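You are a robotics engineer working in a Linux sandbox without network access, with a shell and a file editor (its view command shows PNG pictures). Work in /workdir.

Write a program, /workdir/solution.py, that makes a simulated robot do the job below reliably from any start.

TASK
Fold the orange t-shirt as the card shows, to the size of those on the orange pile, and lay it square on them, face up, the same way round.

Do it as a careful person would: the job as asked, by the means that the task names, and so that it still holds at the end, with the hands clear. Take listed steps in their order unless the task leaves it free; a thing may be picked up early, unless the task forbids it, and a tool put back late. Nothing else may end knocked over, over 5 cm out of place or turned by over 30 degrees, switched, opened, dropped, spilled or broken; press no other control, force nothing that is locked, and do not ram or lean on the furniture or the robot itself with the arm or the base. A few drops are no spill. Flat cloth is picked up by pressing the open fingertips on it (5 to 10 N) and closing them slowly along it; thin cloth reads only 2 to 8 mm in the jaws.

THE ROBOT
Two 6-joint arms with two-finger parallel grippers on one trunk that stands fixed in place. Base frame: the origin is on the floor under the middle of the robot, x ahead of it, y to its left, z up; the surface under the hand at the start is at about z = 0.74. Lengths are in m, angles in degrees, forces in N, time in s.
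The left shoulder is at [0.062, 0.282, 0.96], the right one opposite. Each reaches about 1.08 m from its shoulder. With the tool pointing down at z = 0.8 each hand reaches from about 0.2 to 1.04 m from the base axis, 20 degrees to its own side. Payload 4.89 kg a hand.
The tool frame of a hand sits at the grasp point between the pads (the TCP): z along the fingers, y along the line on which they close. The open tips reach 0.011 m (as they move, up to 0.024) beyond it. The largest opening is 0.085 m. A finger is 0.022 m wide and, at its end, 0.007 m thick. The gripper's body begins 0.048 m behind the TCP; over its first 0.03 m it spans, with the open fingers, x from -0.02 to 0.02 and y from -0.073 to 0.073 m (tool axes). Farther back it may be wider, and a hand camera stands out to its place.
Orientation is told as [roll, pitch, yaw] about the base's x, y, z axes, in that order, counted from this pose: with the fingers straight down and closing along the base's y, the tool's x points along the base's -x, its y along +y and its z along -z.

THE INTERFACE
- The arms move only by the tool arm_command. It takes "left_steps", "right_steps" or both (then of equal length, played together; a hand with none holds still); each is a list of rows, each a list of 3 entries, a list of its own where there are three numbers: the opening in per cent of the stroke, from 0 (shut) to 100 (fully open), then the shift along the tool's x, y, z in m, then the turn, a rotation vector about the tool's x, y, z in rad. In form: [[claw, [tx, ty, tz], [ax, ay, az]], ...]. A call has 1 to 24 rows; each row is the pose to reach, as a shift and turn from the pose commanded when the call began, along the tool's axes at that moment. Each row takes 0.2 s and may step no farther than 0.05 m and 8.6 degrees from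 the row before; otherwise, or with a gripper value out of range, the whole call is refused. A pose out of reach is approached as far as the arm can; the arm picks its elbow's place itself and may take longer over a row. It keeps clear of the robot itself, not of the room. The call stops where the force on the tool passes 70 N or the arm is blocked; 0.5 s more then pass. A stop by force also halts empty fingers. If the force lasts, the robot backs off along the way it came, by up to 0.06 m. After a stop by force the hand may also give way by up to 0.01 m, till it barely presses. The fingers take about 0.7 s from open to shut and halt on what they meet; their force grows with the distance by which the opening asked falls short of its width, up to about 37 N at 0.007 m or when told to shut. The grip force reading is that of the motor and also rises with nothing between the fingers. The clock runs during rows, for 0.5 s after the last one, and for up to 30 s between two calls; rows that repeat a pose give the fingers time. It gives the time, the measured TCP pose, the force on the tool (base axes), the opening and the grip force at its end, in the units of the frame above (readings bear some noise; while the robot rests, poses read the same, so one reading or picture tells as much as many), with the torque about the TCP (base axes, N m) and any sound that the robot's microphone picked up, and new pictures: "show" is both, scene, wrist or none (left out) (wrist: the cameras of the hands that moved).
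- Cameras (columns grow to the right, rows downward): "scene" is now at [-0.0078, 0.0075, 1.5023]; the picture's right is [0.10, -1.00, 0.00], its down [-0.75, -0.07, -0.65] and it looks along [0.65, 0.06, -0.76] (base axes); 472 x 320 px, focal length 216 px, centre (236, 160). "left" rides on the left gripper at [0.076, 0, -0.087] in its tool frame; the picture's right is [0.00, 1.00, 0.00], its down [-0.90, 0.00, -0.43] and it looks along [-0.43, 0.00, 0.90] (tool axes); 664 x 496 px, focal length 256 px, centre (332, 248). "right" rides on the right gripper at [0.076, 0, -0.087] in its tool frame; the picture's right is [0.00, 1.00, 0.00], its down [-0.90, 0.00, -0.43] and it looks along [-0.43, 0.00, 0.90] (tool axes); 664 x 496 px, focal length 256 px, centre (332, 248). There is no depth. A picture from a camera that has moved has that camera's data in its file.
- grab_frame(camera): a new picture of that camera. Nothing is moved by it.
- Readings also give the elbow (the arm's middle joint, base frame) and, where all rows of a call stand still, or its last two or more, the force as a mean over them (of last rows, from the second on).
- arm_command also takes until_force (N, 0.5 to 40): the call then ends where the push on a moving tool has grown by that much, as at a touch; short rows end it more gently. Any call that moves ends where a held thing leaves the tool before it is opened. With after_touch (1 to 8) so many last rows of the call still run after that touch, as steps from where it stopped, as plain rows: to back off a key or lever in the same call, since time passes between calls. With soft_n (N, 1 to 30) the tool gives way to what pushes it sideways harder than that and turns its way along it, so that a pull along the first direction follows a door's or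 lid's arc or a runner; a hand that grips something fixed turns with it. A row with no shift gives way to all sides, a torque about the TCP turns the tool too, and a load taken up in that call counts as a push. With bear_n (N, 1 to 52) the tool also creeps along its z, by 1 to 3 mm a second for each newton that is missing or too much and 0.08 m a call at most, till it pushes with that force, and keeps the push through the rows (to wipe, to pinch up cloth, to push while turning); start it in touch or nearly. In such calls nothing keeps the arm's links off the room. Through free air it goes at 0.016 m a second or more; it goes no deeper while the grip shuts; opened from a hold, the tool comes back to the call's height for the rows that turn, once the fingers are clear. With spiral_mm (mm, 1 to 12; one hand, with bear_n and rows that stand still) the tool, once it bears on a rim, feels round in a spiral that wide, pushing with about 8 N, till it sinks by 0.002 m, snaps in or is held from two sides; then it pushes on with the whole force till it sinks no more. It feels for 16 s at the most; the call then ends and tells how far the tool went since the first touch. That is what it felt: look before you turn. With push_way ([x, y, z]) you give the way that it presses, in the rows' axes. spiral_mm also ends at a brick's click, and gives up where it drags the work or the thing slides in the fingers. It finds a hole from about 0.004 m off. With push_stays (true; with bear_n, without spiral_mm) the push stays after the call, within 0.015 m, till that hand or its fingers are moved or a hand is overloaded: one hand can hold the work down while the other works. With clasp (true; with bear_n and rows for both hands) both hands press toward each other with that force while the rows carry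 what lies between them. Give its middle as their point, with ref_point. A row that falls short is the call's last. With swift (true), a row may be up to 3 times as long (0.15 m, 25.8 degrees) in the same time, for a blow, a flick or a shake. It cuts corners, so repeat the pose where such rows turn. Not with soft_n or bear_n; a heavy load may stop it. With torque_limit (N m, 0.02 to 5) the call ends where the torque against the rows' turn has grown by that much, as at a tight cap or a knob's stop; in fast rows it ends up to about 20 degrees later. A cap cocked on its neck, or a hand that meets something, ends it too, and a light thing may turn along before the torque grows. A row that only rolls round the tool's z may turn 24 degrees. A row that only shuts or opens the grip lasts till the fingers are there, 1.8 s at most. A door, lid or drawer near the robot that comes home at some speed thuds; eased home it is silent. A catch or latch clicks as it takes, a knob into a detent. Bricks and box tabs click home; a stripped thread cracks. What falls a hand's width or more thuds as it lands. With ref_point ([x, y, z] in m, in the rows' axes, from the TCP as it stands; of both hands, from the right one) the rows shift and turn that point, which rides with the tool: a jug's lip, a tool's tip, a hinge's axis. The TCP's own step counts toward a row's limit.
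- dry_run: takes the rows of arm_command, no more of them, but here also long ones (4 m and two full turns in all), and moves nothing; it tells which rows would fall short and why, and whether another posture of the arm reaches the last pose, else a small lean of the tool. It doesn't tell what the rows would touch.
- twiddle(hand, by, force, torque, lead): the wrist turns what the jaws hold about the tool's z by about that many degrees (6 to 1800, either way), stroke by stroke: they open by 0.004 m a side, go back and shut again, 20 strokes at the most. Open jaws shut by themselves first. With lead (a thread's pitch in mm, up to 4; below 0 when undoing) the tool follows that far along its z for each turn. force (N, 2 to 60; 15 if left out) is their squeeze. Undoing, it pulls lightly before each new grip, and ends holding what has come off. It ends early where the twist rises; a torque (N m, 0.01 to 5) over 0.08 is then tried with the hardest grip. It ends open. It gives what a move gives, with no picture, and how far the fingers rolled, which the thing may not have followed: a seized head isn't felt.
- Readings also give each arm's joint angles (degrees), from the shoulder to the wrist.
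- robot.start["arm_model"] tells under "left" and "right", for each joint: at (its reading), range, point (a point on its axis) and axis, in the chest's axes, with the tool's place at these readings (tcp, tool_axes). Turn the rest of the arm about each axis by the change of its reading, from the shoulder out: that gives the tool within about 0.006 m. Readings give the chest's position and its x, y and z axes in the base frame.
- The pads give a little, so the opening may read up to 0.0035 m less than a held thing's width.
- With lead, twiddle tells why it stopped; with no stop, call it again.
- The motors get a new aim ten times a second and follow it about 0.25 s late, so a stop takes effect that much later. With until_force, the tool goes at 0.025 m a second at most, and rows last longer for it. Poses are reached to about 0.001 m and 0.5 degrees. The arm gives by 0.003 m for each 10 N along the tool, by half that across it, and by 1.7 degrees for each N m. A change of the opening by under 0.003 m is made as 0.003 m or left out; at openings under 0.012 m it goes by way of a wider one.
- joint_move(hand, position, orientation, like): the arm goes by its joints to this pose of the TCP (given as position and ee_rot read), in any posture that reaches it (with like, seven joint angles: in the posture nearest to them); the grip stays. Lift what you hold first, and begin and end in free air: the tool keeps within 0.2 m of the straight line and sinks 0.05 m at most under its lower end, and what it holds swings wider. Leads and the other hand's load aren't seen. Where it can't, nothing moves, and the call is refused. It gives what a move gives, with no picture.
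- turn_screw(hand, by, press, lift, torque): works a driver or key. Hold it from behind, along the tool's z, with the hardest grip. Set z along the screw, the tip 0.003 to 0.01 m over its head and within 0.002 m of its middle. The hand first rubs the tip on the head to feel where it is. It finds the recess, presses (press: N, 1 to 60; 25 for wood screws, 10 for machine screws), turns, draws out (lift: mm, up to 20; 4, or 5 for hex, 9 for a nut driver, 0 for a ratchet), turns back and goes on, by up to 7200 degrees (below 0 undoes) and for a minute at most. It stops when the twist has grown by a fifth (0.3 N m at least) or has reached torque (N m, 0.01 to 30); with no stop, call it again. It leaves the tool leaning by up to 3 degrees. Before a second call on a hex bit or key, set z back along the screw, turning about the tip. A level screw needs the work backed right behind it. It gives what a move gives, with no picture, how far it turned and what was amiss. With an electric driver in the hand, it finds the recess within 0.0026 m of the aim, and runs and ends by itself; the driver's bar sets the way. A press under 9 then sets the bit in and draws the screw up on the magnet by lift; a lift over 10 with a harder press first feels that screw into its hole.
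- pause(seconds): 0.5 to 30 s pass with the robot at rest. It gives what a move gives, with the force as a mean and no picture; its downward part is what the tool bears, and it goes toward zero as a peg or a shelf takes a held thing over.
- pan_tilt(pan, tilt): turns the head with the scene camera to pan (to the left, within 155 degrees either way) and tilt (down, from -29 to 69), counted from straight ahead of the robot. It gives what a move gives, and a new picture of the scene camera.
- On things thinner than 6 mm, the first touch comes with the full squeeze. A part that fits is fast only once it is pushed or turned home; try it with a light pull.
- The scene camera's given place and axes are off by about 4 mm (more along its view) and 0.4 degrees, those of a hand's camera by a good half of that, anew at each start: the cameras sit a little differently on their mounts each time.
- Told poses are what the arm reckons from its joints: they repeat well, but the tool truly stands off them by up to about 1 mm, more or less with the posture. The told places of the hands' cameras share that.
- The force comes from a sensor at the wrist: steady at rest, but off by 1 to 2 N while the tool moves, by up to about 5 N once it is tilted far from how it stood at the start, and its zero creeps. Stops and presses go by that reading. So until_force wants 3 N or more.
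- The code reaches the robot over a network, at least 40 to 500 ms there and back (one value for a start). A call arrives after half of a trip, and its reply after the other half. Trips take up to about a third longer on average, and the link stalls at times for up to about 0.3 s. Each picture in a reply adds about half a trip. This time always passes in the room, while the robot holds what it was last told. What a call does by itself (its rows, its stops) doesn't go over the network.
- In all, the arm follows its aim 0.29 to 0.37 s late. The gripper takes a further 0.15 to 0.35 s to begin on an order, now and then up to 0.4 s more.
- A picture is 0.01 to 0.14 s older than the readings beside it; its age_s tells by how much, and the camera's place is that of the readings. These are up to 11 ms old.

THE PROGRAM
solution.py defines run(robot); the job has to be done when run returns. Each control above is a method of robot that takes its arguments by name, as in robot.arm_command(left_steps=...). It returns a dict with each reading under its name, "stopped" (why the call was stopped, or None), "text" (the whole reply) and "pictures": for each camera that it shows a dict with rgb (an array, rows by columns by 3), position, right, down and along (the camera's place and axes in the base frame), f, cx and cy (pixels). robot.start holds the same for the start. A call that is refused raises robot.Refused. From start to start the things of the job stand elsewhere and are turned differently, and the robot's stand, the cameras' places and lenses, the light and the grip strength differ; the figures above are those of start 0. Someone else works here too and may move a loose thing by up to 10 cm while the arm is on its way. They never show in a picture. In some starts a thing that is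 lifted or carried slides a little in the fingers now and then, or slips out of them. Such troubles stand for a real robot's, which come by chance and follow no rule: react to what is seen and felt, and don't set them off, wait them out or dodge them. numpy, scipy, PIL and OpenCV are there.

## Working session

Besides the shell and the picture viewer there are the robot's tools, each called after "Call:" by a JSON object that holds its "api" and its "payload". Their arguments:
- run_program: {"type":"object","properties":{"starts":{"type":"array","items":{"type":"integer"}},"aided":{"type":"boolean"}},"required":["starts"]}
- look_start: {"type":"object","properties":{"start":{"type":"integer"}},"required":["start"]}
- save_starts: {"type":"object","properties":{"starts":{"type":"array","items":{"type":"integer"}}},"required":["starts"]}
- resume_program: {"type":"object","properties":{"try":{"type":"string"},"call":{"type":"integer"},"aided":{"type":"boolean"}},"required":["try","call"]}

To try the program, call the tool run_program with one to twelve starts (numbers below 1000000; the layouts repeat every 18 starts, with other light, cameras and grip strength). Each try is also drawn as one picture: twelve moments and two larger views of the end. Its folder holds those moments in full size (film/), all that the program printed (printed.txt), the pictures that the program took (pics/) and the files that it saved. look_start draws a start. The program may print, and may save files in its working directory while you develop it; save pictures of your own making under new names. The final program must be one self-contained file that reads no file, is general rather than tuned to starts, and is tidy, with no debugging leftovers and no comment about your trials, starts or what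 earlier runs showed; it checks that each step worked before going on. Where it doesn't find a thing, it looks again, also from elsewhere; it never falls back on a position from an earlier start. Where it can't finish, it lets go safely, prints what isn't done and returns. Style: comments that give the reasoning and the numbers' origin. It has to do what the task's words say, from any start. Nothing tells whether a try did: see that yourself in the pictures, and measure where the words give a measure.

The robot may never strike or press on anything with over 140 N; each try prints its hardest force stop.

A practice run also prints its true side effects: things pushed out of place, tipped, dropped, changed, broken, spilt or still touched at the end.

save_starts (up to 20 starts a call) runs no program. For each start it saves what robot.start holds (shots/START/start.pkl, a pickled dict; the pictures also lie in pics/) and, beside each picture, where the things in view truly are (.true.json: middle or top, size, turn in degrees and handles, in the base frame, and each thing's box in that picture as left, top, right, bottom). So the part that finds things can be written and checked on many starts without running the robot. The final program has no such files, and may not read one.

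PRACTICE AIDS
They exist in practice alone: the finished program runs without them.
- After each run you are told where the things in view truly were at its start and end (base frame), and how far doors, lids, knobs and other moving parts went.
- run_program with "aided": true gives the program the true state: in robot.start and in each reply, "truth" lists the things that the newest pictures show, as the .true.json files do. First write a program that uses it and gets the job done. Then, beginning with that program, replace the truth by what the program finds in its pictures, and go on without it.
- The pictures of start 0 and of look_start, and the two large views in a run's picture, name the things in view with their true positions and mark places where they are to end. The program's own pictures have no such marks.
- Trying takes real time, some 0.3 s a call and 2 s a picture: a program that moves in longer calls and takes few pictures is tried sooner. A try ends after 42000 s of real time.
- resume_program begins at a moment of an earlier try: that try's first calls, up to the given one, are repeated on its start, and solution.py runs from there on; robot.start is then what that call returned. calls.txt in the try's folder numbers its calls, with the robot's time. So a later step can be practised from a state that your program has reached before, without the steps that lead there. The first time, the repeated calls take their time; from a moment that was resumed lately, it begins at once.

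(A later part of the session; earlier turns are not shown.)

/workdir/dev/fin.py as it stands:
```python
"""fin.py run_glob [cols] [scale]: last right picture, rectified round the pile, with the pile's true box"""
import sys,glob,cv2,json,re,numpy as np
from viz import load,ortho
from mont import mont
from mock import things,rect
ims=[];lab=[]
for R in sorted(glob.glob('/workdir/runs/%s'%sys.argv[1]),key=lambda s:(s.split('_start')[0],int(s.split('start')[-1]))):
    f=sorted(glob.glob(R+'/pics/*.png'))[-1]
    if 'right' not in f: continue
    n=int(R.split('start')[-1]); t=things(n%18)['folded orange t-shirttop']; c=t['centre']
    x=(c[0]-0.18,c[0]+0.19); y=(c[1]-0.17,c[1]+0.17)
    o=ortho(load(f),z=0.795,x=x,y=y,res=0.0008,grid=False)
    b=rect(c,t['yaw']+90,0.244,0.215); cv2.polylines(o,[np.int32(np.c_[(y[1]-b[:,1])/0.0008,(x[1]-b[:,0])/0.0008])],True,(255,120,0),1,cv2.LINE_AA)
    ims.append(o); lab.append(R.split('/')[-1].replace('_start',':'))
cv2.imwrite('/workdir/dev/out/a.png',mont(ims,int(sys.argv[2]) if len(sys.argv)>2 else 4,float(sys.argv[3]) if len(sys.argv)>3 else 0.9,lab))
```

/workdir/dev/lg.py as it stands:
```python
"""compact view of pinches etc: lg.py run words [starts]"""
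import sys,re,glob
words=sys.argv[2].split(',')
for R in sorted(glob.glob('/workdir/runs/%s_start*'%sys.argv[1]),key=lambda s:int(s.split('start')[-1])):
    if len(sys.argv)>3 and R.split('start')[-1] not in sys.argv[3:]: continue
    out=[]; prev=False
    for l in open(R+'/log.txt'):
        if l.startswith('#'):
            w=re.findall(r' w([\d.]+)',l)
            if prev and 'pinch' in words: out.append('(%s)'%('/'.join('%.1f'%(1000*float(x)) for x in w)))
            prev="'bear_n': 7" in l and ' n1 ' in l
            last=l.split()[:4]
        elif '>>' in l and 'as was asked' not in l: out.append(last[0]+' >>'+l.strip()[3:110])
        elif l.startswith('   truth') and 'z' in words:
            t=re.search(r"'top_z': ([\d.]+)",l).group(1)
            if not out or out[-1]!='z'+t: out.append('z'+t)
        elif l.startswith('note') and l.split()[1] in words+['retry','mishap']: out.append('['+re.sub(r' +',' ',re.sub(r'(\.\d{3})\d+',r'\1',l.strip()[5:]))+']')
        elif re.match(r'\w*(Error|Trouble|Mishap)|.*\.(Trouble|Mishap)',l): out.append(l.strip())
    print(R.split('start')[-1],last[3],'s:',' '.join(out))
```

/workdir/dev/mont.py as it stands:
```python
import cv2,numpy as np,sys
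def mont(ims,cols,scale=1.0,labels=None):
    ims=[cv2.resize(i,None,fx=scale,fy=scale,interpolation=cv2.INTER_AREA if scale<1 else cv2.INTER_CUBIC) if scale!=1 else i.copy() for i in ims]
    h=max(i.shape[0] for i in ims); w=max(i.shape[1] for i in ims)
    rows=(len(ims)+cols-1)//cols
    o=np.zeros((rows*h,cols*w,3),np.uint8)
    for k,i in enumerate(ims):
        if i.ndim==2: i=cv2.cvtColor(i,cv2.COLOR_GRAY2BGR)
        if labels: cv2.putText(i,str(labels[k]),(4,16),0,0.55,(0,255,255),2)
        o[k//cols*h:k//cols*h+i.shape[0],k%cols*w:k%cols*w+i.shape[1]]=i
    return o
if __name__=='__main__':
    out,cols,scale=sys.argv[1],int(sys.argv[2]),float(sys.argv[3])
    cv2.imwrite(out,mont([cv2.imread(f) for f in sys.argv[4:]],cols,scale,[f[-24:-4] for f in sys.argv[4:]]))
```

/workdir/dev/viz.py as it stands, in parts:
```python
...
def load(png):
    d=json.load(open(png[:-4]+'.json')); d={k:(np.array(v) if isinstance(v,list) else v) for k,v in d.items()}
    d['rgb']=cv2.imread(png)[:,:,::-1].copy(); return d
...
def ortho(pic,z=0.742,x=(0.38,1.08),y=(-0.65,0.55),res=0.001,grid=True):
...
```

Call:
{"api": "run_program", "payload": {"starts": [2,4,11,12,3,10,14,17,1,41,42,57], "aided": true}}

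```text
start 2: the program ran to its end; ended at 255 s after 101 calls; force stops 0; side effects: none; picture: runs/033_start2/film.png
truly, at the start (base frame, m): orange t-shirt middle [0.621, -0.095, 0.751], its own corners (two of the hem, then the upper outer ends) [[0.519, 0.038, 0.742], [0.462, -0.248, 0.742], [0.685, -0.314, 0.741], [0.607, 0.082, 0.741]], the middle of its top edge [0.793, -0.054, 0.742], 54% lying open; folded orange t-shirt middle [0.6, -0.489, 0.771], turned -88.0 degrees; folded orange t-shirt middle [0.61, -0.495, 0.75], turned -91.0 degrees; folding card middle [0.851, -0.498, 0.842], turned -87.0 degrees; lantern stem middle [0.53, 0.466, 0.808], turned -90.0 degrees; teal lantern rib middle [0.732, 0.448, 0.81], turned -180.0 degrees; teal lantern rib middle [0.732, 0.486, 0.81], turned -180.0 degrees; teal lantern rib middle [0.732, 0.524, 0.81], turned -180.0 degrees; stem holder middle [0.53, 0.524, 0.748], turned -90.0 degrees; teal lantern rib middle [0.732, 0.562, 0.81], turned -180.0 degrees
truly, at the end (base frame, m): orange t-shirt middle [0.596, -0.489, 0.793], its own corners (two of the hem, then the upper outer ends) [[0.704, -0.433, 0.787], [0.688, -0.555, 0.788], [0.649, -0.465, 0.801], [0.623, -0.523, 0.795]], the middle of its top edge [0.719, -0.476, 0.781], 29% lying open; folded orange t-shirt middle [0.6, -0.489, 0.771], turned -88.0 degrees; folded orange t-shirt middle [0.61, -0.495, 0.75], turned -91.0 degrees; folding card middle [0.851, -0.498, 0.842], turned -87.0 degrees

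start 4: the program ran to its end; ended at 75 s after 34 calls; force stops 0; side effects: none; picture: runs/033_start4/film.png
truly, at the start (base frame, m): orange t-shirt middle [0.691, -0.023, 0.751], its own corners (two of the hem, then the upper outer ends) [[0.613, 0.125, 0.742], [0.509, -0.147, 0.742], [0.718, -0.249, 0.741], [0.707, 0.154, 0.741]], the middle of its top edge [0.868, -0.011, 0.742], 54% lying open; teal lantern rib middle [0.732, 0.498, 0.81], turned -180.0 degrees; teal lantern rib middle [0.732, 0.536, 0.81], turned -180.0 degrees; folded orange t-shirt middle [0.623, -0.459, 0.771], turned -78.0 degrees; teal lantern rib middle [0.732, 0.574, 0.81], turned -180.0 degrees; folded orange t-shirt middle [0.637, -0.458, 0.75], turned -81.0 degrees; folding card middle [0.895, -0.405, 0.842], turned -91.0 degrees; teal lantern rib middle [0.732, 0.612, 0.81], turned -180.0 degrees; lantern stem middle [0.53, 0.516, 0.808], turned -90.0 degrees; rib rack middle [0.735, 0.574, 0.75], turned -90.0 degrees; teal lantern rib middle [0.732, 0.65, 0.81], turned -180.0 degrees; stem holder middle [0.53, 0.574, 0.748], turned -90.0 degrees
truly, at the end (base frame, m): orange t-shirt middle [0.62, 0.142, 0.747], its own corners (two of the hem, then the upper outer ends) [[0.839, 0.349, 0.742], [0.845, 0.181, 0.744], [0.578, -0.128, 0.756], [0.445, 0.34, 0.746]], the middle of its top edge [0.43, 0.058, 0.742], 77% lying open; folded orange t-shirt middle [0.623, -0.459, 0.771], turned -78.0 degrees; folded orange t-shirt middle [0.637, -0.458, 0.75], turned -81.0 degrees; folding card middle [0.895, -0.405, 0.842], turned -91.0 degrees
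ERR Trouble('the shirt lies in a heap') ['face down', 'sides in', 'hem to top', 'turn over onto the pile']

start 11: the program ran to its end; ended at 252 s after 111 calls; force stops 0; side effects: none; picture: runs/033_start11/film.png
truly, at the start (base frame, m): orange t-shirt middle [0.686, 0.032, 0.751], its own corners (two of the hem, then the upper outer ends) [[0.609, 0.18, 0.742], [0.503, -0.091, 0.742], [0.711, -0.194, 0.741], [0.703, 0.209, 0.741]], the middle of its top edge [0.862, 0.043, 0.742], 54% lying open; folded orange t-shirt middle [0.628, -0.371, 0.771], turned -87.0 degrees; folded orange t-shirt middle [0.639, -0.377, 0.75], turned -89.0 degrees; folding card middle [0.887, -0.436, 0.842], turned -89.0 degrees; teal lantern rib middle [0.732, 0.498, 0.81], turned -180.0 degrees; lantern stem middle [0.53, 0.516, 0.808], turned -90.0 degrees; teal lantern rib middle [0.732, 0.536, 0.81], turned -180.0 degrees
truly, at the end (base frame, m): orange t-shirt middle [0.611, -0.376, 0.793], its own corners (two of the hem, then the upper outer ends) [[0.715, -0.31, 0.785], [0.755, -0.425, 0.786], [0.643, -0.361, 0.787], [0.621, -0.368, 0.787]], the middle of its top edge [0.728, -0.39, 0.787], 29% lying open; folded orange t-shirt middle [0.628, -0.371, 0.771], turned -87.0 degrees; folded orange t-shirt middle [0.639, -0.377, 0.75], turned -89.0 degrees; folding card middle [0.887, -0.436, 0.842], turned -89.0 degrees

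start 12: the program ran to its end; ended at 281 s after 129 calls; force stops 0; side effects: none; picture: runs/033_start12/film.png
truly, at the start (base frame, m): orange t-shirt middle [0.709, 0.075, 0.751], its own corners (two of the hem, then the upper outer ends) [[0.651, 0.232, 0.742], [0.513, -0.025, 0.742], [0.707, -0.152, 0.741], [0.748, 0.249, 0.741]], the middle of its top edge [0.886, 0.064, 0.742], 54% lying open; folded orange t-shirt middle [0.587, -0.39, 0.771], turned -91.0 degrees; teal lantern rib middle [0.732, 0.548, 0.81], turned -180.0 degrees; folded orange t-shirt middle [0.597, -0.399, 0.75], turned -93.0 degrees; teal lantern rib middle [0.732, 0.586, 0.81], turned -180.0 degrees; lantern stem middle [0.53, 0.566, 0.808], turned -90.0 degrees; teal lantern rib middle [0.732, 0.624, 0.81], turned -180.0 degrees; folding card middle [0.856, -0.401, 0.842], turned -90.0 degrees; teal lantern rib middle [0.732, 0.662, 0.81], turned -180.0 degrees; rib rack middle [0.735, 0.624, 0.75], turned -90.0 degrees
truly, at the end (base frame, m): orange t-shirt middle [0.569, -0.385, 0.793], its own corners (two of the hem, then the upper outer ends) [[0.697, -0.325, 0.786], [0.694, -0.468, 0.788], [0.586, -0.355, 0.793], [0.563, -0.429, 0.789]], the middle of its top edge [0.682, -0.387, 0.786], 28% lying open; folded orange t-shirt middle [0.587, -0.39, 0.771], turned -91.0 degrees; folded orange t-shirt middle [0.597, -0.399, 0.75], turned -93.0 degrees; folding card middle [0.856, -0.401, 0.842], turned -90.0 degrees

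start 3: the program ran to its end; ended at 116 s after 54 calls; force stops 1, the hardest at 70 N; side effects: none; picture: runs/033_start3/film.png
truly, at the start (base frame, m): orange t-shirt middle [0.698, 0.018, 0.751], its own corners (two of the hem, then the upper outer ends) [[0.65, 0.178, 0.742], [0.495, -0.069, 0.742], [0.68, -0.209, 0.741], [0.748, 0.188, 0.741]], the middle of its top edge [0.874, -0.005, 0.742], 54% lying open; folded orange t-shirt middle [0.584, -0.383, 0.771], turned -92.0 degrees; folded orange t-shirt middle [0.593, -0.393, 0.75], turned -94.0 degrees; lantern stem middle [0.53, 0.516, 0.808], turned -90.0 degrees; teal lantern rib middle [0.732, 0.498, 0.81], turned -180.0 degrees; teal lantern rib middle [0.732, 0.536, 0.81], turned -180.0 degrees; folding card middle [0.852, -0.467, 0.842], turned -88.0 degrees; teal lantern rib middle [0.732, 0.574, 0.81], turned -180.0 degrees; stem holder middle [0.53, 0.574, 0.748], turned -90.0 degrees
truly, at the end (base frame, m): orange t-shirt middle [0.757, 0.189, 0.746], its own corners (two of the hem, then the upper outer ends) [[0.962, 0.254, 0.742], [0.896, -0.055, 0.742], [0.561, 0.006, 0.757], [0.774, 0.456, 0.761]], the middle of its top edge [0.741, 0.192, 0.747], 71% lying open; folded orange t-shirt middle [0.584, -0.383, 0.771], turned -92.0 degrees; folded orange t-shirt middle [0.593, -0.393, 0.75], turned -94.0 degrees; folding card middle [0.852, -0.467, 0.842], turned -88.0 degrees
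ERR Trouble('stopped in row 15 (left hand): the force on the tool passed its limit at 70 N (the readings are from after the stop); the commanded pose is now the measured one') ['face down', 'sides in', 'hem to top', 'turn over onto the pile']

start 10: the program ran to its end; ended at 303 s after 124 calls; force stops 0; side effects: none; picture: runs/033_start10/film.png
truly, at the start (base frame, m): orange t-shirt middle [0.637, -0.089, 0.751], its own corners (two of the hem, then the upper outer ends) [[0.542, 0.049, 0.742], [0.47, -0.234, 0.742], [0.69, -0.31, 0.741], [0.632, 0.089, 0.741]], the middle of its top edge [0.811, -0.056, 0.742], 54% lying open; folded orange t-shirt middle [0.579, -0.465, 0.771], turned -90.0 degrees; folded orange t-shirt middle [0.589, -0.473, 0.75], turned -93.0 degrees; lantern stem middle [0.53, 0.466, 0.808], turned -90.0 degrees; teal lantern rib middle [0.732, 0.448, 0.81], turned -180.0 degrees; teal lantern rib middle [0.732, 0.486, 0.81], turned -180.0 degrees; folding card middle [0.875, -0.462, 0.842], turned -89.0 degrees
truly, at the end (base frame, m): orange t-shirt middle [0.575, -0.463, 0.794], its own corners (two of the hem, then the upper outer ends) [[0.689, -0.418, 0.792], [0.674, -0.543, 0.785], [0.62, -0.426, 0.8], [0.614, -0.492, 0.786]], the middle of its top edge [0.702, -0.467, 0.781], 28% lying open; folded orange t-shirt middle [0.579, -0.465, 0.771], turned -90.0 degrees; folded orange t-shirt middle [0.589, -0.473, 0.75], turned -93.0 degrees; folding card middle [0.875, -0.462, 0.842], turned -89.0 degrees

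start 14: the program ran to its end; ended at 37 s after 21 calls; force stops 0; side effects: none; picture: runs/033_start14/film.png
truly, at the start (base frame, m): orange t-shirt middle [0.68, -0.047, 0.751], its own corners (two of the hem, then the upper outer ends) [[0.552, 0.061, 0.742], [0.558, -0.23, 0.742], [0.789, -0.246, 0.741], [0.628, 0.123, 0.741]], the middle of its top edge [0.839, 0.031, 0.742], 54% lying open; folded orange t-shirt middle [0.592, -0.451, 0.771], turned -94.0 degrees; folded orange t-shirt middle [0.601, -0.463, 0.75], turned -97.0 degrees; teal lantern rib middle [0.732, 0.448, 0.81], turned -180.0 degrees; folding card middle [0.857, -0.464, 0.842], turned -88.0 degrees; teal lantern rib middle [0.732, 0.486, 0.81], turned -180.0 degrees; lantern stem middle [0.53, 0.466, 0.808], turned -90.0 degrees; teal lantern rib middle [0.732, 0.524, 0.81], turned -180.0 degrees
truly, at the end (base frame, m): orange t-shirt middle [0.651, 0.246, 0.757], its own corners (two of the hem, then the upper outer ends) [[0.46, 0.376, 0.742], [0.72, 0.126, 0.743], [0.812, 0.147, 0.741], [0.635, 0.122, 0.762]], the middle of its top edge [0.674, 0.331, 0.79], 33% lying open; folded orange t-shirt middle [0.592, -0.451, 0.771], turned -94.0 degrees; folded orange t-shirt middle [0.601, -0.463, 0.75], turned -97.0 degrees; folding card middle [0.857, -0.464, 0.842], turned -88.0 degrees
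ERR Trouble('the shirt lies in a heap') ['face down', 'sides in', 'hem to top', 'turn over onto the pile']

start 17: the program ran to its end; ended at 218 s after 101 calls; force stops 0; side effects: none; picture: runs/033_start17/film.png
truly, at the start (base frame, m): orange t-shirt middle [0.724, 0.108, 0.751], its own corners (two of the hem, then the upper outer ends) [[0.645, 0.255, 0.742], [0.543, -0.018, 0.742], [0.753, -0.118, 0.741], [0.739, 0.285, 0.741]], the middle of its top edge [0.901, 0.122, 0.742], 54% lying open; folded orange t-shirt middle [0.599, -0.322, 0.771], turned -83.0 degrees; lantern stem middle [0.53, 0.616, 0.808], turned -90.0 degrees; folded orange t-shirt middle [0.613, -0.323, 0.75], turned -85.0 degrees; teal lantern rib middle [0.732, 0.598, 0.81], turned -180.0 degrees; teal lantern rib middle [0.732, 0.636, 0.81], turned -180.0 degrees; teal lantern rib middle [0.732, 0.674, 0.81], turned -180.0 degrees; stem holder middle [0.53, 0.674, 0.748], turned -90.0 degrees; folding card middle [0.868, -0.286, 0.842], turned -87.0 degrees; teal lantern rib middle [0.732, 0.712, 0.81], turned -180.0 degrees; rib rack middle [0.735, 0.674, 0.75], turned -90.0 degrees; teal lantern rib middle [0.732, 0.75, 0.81], turned -180.0 degrees
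truly, at the end (base frame, m): orange t-shirt middle [0.592, -0.325, 0.794], its own corners (two of the hem, then the upper outer ends) [[0.704, -0.241, 0.789], [0.687, -0.385, 0.789], [0.651, -0.316, 0.797], [0.62, -0.351, 0.787]], the middle of its top edge [0.714, -0.308, 0.784], 28% lying open; folded orange t-shirt middle [0.599, -0.322, 0.771], turned -83.0 degrees; folded orange t-shirt middle [0.613, -0.323, 0.75], turned -85.0 degrees; folding card middle [0.868, -0.286, 0.842], turned -87.0 degrees

start 1: the program ran to its end; ended at 226 s after 95 calls; force stops 0; side effects: none; picture: runs/033_start1/film.png
truly, at the start (base frame, m): orange t-shirt middle [0.668, -0.044, 0.751], its own corners (two of the hem, then the upper outer ends) [[0.551, 0.075, 0.742], [0.529, -0.215, 0.742], [0.758, -0.253, 0.741], [0.632, 0.13, 0.741]], the middle of its top edge [0.834, 0.018, 0.742], 54% lying open; folded orange t-shirt middle [0.623, -0.496, 0.771], turned -97.0 degrees; folded orange t-shirt middle [0.632, -0.51, 0.75], turned -99.0 degrees; folding card middle [0.879, -0.483, 0.842], turned -89.0 degrees; teal lantern rib middle [0.732, 0.448, 0.81], turned -180.0 degrees; lantern stem middle [0.53, 0.466, 0.808], turned -90.0 degrees; teal lantern rib middle [0.732, 0.486, 0.81], turned -180.0 degrees
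truly, at the end (base frame, m): orange t-shirt middle [0.608, -0.496, 0.794], its own corners (two of the hem, then the upper outer ends) [[0.71, -0.442, 0.789], [0.688, -0.557, 0.791], [0.669, -0.475, 0.791], [0.618, -0.533, 0.791]], the middle of its top edge [0.738, -0.502, 0.783], 29% lying open; folded orange t-shirt middle [0.623, -0.496, 0.771], turned -97.0 degrees; folded orange t-shirt middle [0.632, -0.51, 0.75], turned -99.0 degrees; folding card middle [0.879, -0.483, 0.842], turned -89.0 degrees

start 41: the program ran to its end; ended at 238 s after 102 calls; force stops 0; side effects: none; picture: runs/033_start41/film.png
truly, at the start (base frame, m): orange t-shirt middle [0.666, 0.007, 0.751], its own corners (two of the hem, then the upper outer ends) [[0.588, 0.155, 0.742], [0.483, -0.116, 0.742], [0.691, -0.219, 0.741], [0.682, 0.184, 0.741]], the middle of its top edge [0.842, 0.018, 0.742], 54% lying open; folded orange t-shirt middle [0.589, -0.372, 0.771], turned -91.0 degrees; lantern stem middle [0.53, 0.516, 0.808], turned -90.0 degrees; folded orange t-shirt middle [0.598, -0.381, 0.75], turned -94.0 degrees; teal lantern rib middle [0.732, 0.498, 0.81], turned -180.0 degrees; teal lantern rib middle [0.732, 0.536, 0.81], turned -180.0 degrees; folding card middle [0.856, -0.459, 0.842], turned -86.0 degrees; stem holder middle [0.53, 0.574, 0.748], turned -90.0 degrees; teal lantern rib middle [0.732, 0.574, 0.81], turned -180.0 degrees; teal lantern rib middle [0.732, 0.612, 0.81], turned -180.0 degrees; rib rack middle [0.735, 0.574, 0.75], turned -90.0 degrees
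truly, at the end (base frame, m): orange t-shirt middle [0.575, -0.369, 0.793], its own corners (two of the hem, then the upper outer ends) [[0.689, -0.311, 0.794], [0.688, -0.415, 0.792], [0.611, -0.33, 0.795], [0.597, -0.41, 0.79]], the middle of its top edge [0.697, -0.375, 0.784], 27% lying open; folded orange t-shirt middle [0.598, -0.381, 0.75], turned -94.0 degrees; folding card middle [0.856, -0.459, 0.842], turned -86.0 degrees

start 42: the program ran to its end; ended at 219 s after 98 calls; force stops 0; side effects: none; picture: runs/033_start42/film.png
truly, at the start (base frame, m): orange t-shirt middle [0.657, 0.009, 0.751], its own corners (two of the hem, then the upper outer ends) [[0.533, 0.12, 0.742], [0.53, -0.171, 0.742], [0.761, -0.194, 0.741], [0.611, 0.18, 0.741]], the middle of its top edge [0.819, 0.081, 0.742], 54% lying open; folded orange t-shirt middle [0.587, -0.451, 0.771], turned -93.0 degrees; folded orange t-shirt middle [0.596, -0.462, 0.75], turned -96.0 degrees; folding card middle [0.848, -0.395, 0.842], turned -89.0 degrees; lantern stem middle [0.53, 0.516, 0.808], turned -90.0 degrees; teal lantern rib middle [0.732, 0.498, 0.81], turned -180.0 degrees
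truly, at the end (base frame, m): orange t-shirt middle [0.583, -0.449, 0.793], its own corners (two of the hem, then the upper outer ends) [[0.698, -0.394, 0.784], [0.698, -0.539, 0.784], [0.619, -0.413, 0.793], [0.591, -0.479, 0.787]], the middle of its top edge [0.706, -0.446, 0.782], 29% lying open; folded orange t-shirt middle [0.587, -0.451, 0.771], turned -93.0 degrees; folded orange t-shirt middle [0.596, -0.462, 0.75], turned -96.0 degrees; folding card middle [0.848, -0.395, 0.842], turned -89.0 degrees

start 57: the program ran to its end; ended at 232 s after 96 calls; force stops 0; side effects: none; picture: runs/033_start57/film.png
truly, at the start (base frame, m): orange t-shirt middle [0.698, 0.018, 0.751], its own corners (two of the hem, then the upper outer ends) [[0.65, 0.178, 0.742], [0.495, -0.069, 0.742], [0.68, -0.209, 0.741], [0.748, 0.188, 0.741]], the middle of its top edge [0.874, -0.005, 0.742], 54% lying open; folded orange t-shirt middle [0.584, -0.383, 0.771], turned -92.0 degrees; folded orange t-shirt middle [0.593, -0.393, 0.75], turned -94.0 degrees; teal lantern rib middle [0.732, 0.498, 0.81], turned -180.0 degrees; folding card middle [0.852, -0.467, 0.842], turned -88.0 degrees; teal lantern rib middle [0.732, 0.536, 0.81], turned -180.0 degrees; lantern stem middle [0.53, 0.516, 0.808], turned -90.0 degrees; teal lantern rib middle [0.732, 0.574, 0.81], turned -180.0 degrees; teal lantern rib middle [0.732, 0.612, 0.81], turned -180.0 degrees; rib rack middle [0.735, 0.574, 0.75], turned -90.0 degrees; teal lantern rib middle [0.732, 0.65, 0.81], turned -180.0 degrees; stem holder middle [0.53, 0.574, 0.748], turned -90.0 degrees
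truly, at the end (base frame, m): orange t-shirt middle [0.576, -0.388, 0.793], its own corners (two of the hem, then the upper outer ends) [[0.704, -0.298, 0.784], [0.695, -0.454, 0.79], [0.614, -0.362, 0.79], [0.613, -0.417, 0.787]], the middle of its top edge [0.694, -0.384, 0.787], 29% lying open; folded orange t-shirt middle [0.584, -0.383, 0.771], turned -92.0 degrees; folded orange t-shirt middle [0.593, -0.393, 0.75], turned -94.0 degrees; folding card middle [0.852, -0.467, 0.842], turned -88.0 degrees
```

```bash
cd /workdir/dev; cp old/solution_030.py ../solution.py; python lg.py 033 step,fault,z | sed 's/\[step \([a-z_0-9-]*\) \([0-9]\)\]/\1:\2/g' | cut -c1-700; python meas.py '033_start[125]*' 2>&1 | cut -c1-200; python fin.py '033_*' 3 0.9; cp out/a.png out/b.png; python - <<'EOF'
import glob,cv2,numpy as np
from viz import load,ortho
from mont import mont
ims=[];lab=[]
for n,ks in ((3,(1,2,3,4)),(4,(2,3)),(14,(1,)),(2,(2,3)),(10,(2,3,4)),(12,(6,7,8,9))):
    R='/workdir/runs/033_start%d'%n
    L=[x for x in sorted(glob.glob(R+'/pics/*left.png')) if '/000_' not in x and load(x)['position'][2]>1.25]
    for k in ks:
        if k<len(L): ims.append(ortho(load(L[k]),z=0.745,x=(0.36,1.04),y=(-0.25,0.52),res=0.002,grid=False)); lab.append('%d:%d'%(n,k))
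cv2.imwrite('out/a.png',mont(ims,4,0.95,lab))
EOF
```

```text
1 5179 s: z0.792 face_down:1 z0.768 spread:1 z0.755 side_in-1:1 z0.755 z0.77 side_in1:1 z0.77 z0.778 square_up:1 z0.778 hem_to_top:1 z0.775 take_pack:1 z0.775 lay_on_pile:1 z1.098 pat:1 inspect:1 z0.818
2 5490 s: z0.792 face_down:1 [fault slip ('face_down', 2, 0.6, ['right']) 11 19] z0.767 spread:1 z0.772 side_in-1:1 z0.772 z0.77 side_in1:1 z0.77 z0.779 square_up:1 z0.779 hem_to_top:1 z0.779 take_pack:1 z0.779 lay_on_pile:1 z1.092 pat:1 inspect:1 z0.814
3 2248 s: z0.792 face_down:1 z0.768 spread:1 [fault slip ('spread', 1, 0.25, ['left']) 4 17] [mishap Slip the cloth slipped from a hand] z0.77 tug:1 z0.777 tug:2 z0.771 spread:2 #49 >>stopped in row 15 (left hand): the force on the tool passed its limit at 70 N (the readings are from after  [mishap Trouble stopped in row 15 (left hand): the force on the tool passed its limit at 70 N (the readings are from after the stop); the commanded pose is now the measured one] <run_path>.Trouble: stopped in row 15 (left hand): the force on the tool passed its limit at 70 N (the readings are from after the stop); the commanded pose is now the measured one z0.771
4 1643 s: z0.792 face_down:1 z0.769 spread:1 [fault slip ('spread', 2, 0.5, ['right']) 11 22] z0.781 <run_path>.Trouble: the shirt lies in a heap z0.781
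10 6151 s: z0.792 face_down:1 z0.773 spread:1 [fault slip ('spread', 2, 0.7, ['left']) 15 22] z0.781 tug:1 z0.764 spread:2 z0.764 side_in-1:1 z0.764 side_in1:1 z0.764 z0.777 square_up:1 z0.776 hem_to_top:1 z0.778 take_pack:1 z0.778 lay_on_pile:1 z1.089 pat:1 inspect:1 z0.814
11 5657 s: z0.792 face_down:1 z0.768 spread:1 z0.757 side_in-1:1 z0.757 z0.768 side_in1:1 z0.768 [fault slip ('side_in1', 1, 0.62, ['right']) 10 17] z0.788 side_in1:2 z0.788 z0.772 square_up:1 z0.772 hem_to_top:1 z0.778 take_pack:1 z0.778 lay_on_pile:1 z1.089 pat:1 inspect:1 z0.813
12 5945 s: z0.792 face_down:1 z0.767 spread:1 z0.756 side_in-1:1 z0.756 z0.768 side_in1:1 z0.768 z0.785 square_up:1 z0.785 hem_to_top:1 [fault slip ('hem_to_top', 1, 0.3, ['right']) 7 24] [mishap Slip the cloth slipped from a hand] z0.787 hem_to_top:2 tug:1 z0.785 hem_to_top:3 z0.793 take_pack:1 z0.793 lay_on_pile:1 z1.096 pat:1 inspect:1 z0.813
14 886 s: z0.792 face_down:1 [fault slip ('face_down', 1, 0.6, ['right']) 11 19] [mishap Slip the cloth slipped from a hand] z0.803 <run_path>.Trouble: the shirt lies in a heap z0.803
17 5038 s: z0.792 face_down:1 z0.769 spread:1 z0.765 side_in-1:1 z0.765 z0.77 side_in1:1 z0.77 z0.783 square_up:1 z0.783 hem_to_top:1 z0.777 take_pack:1 z0.777 lay_on_pile:1 z1.092 [fault slip ('lay_on_pile', 4, 0.6, ['left']) 12 20] pat:1 inspect:1 z0.815
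41 5568 s: z0.792 face_down:1 z0.768 spread:1 z0.755 side_in-1:1 z0.755 z0.763 side_in1:1 z0.763 z0.781 square_up:1 z0.781 hem_to_top:1 z0.778 take_pack:1 z0.778 lay_on_pile:1 z1.09 pat:1 inspect:1 z0.811
42 4841 s: z0.792 face_down:1 z0.768 spread:1 z0.755 side_in-1:1 z0.755 z0.777 side_in1:1 z0.777 z0.789 square_up:1 z0.789 hem_to_top:1 z0.779 take_pack:1 z0.779 lay_on_pile:1 z1.09 pat:1 inspect:1 z0.812
57 5282 s: z0.792 face_down:1 z0.768 spread:1 z0.756 side_in-1:1 z0.756 z0.777 side_in1:1 z0.777 square_up:1 z0.777 hem_to_top:1 z0.777 take_pack:1 z0.777 lay_on_pile:1 z1.088 pat:1 inspect:1 z0.815
033_start1 pack 0.249 x 0.212  widths 0.201 0.204 0.207 0.210 0.208 0.211 | far 0.125 near -0.128 left 0.113 right -0.113 | ink -0.028 -0.004
033_start2 pack 0.245 x 0.216  widths 0.214 0.215 0.214 0.211 0.208 0.209 | far 0.126 near -0.119 left 0.115 right -0.115 | ink -0.023 0.006
033_start10 pack 0.250 x 0.204  widths 0.204 0.201 0.201 0.201 0.202 0.203 | far 0.130 near -0.118 left 0.105 right -0.111 | ink -0.032 0.007
033_start11 pack 0.261 x 0.238  widths 0.196 0.226 0.229 0.231 0.235 0.237 | far 0.120 near -0.128 left 0.118 right -0.124 | ink -0.050 -0.021
033_start12 pack 0.252 x 0.220  widths 0.214 0.215 0.217 0.214 0.212 0.212 | far 0.111 near -0.132 left 0.123 right -0.103 | ink -0.061 0.009
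033_start14  | far 0.107 near -0.116 left 0.101 right -0.099 | ink -0.046 0.008
033_start17 pack 0.247 x 0.204  widths 0.200 0.199 0.201 0.204 0.202 0.203 | far 0.120 near -0.126 left 0.111 right -0.112 | ink -0.043 -0.003
033_start57 pack 0.256 x 0.216  widths 0.212 0.214 0.215 0.214 0.212 0.211 | far 0.123 near -0.128 left 0.115 right -0.122 | ink -0.040 -0.009
```

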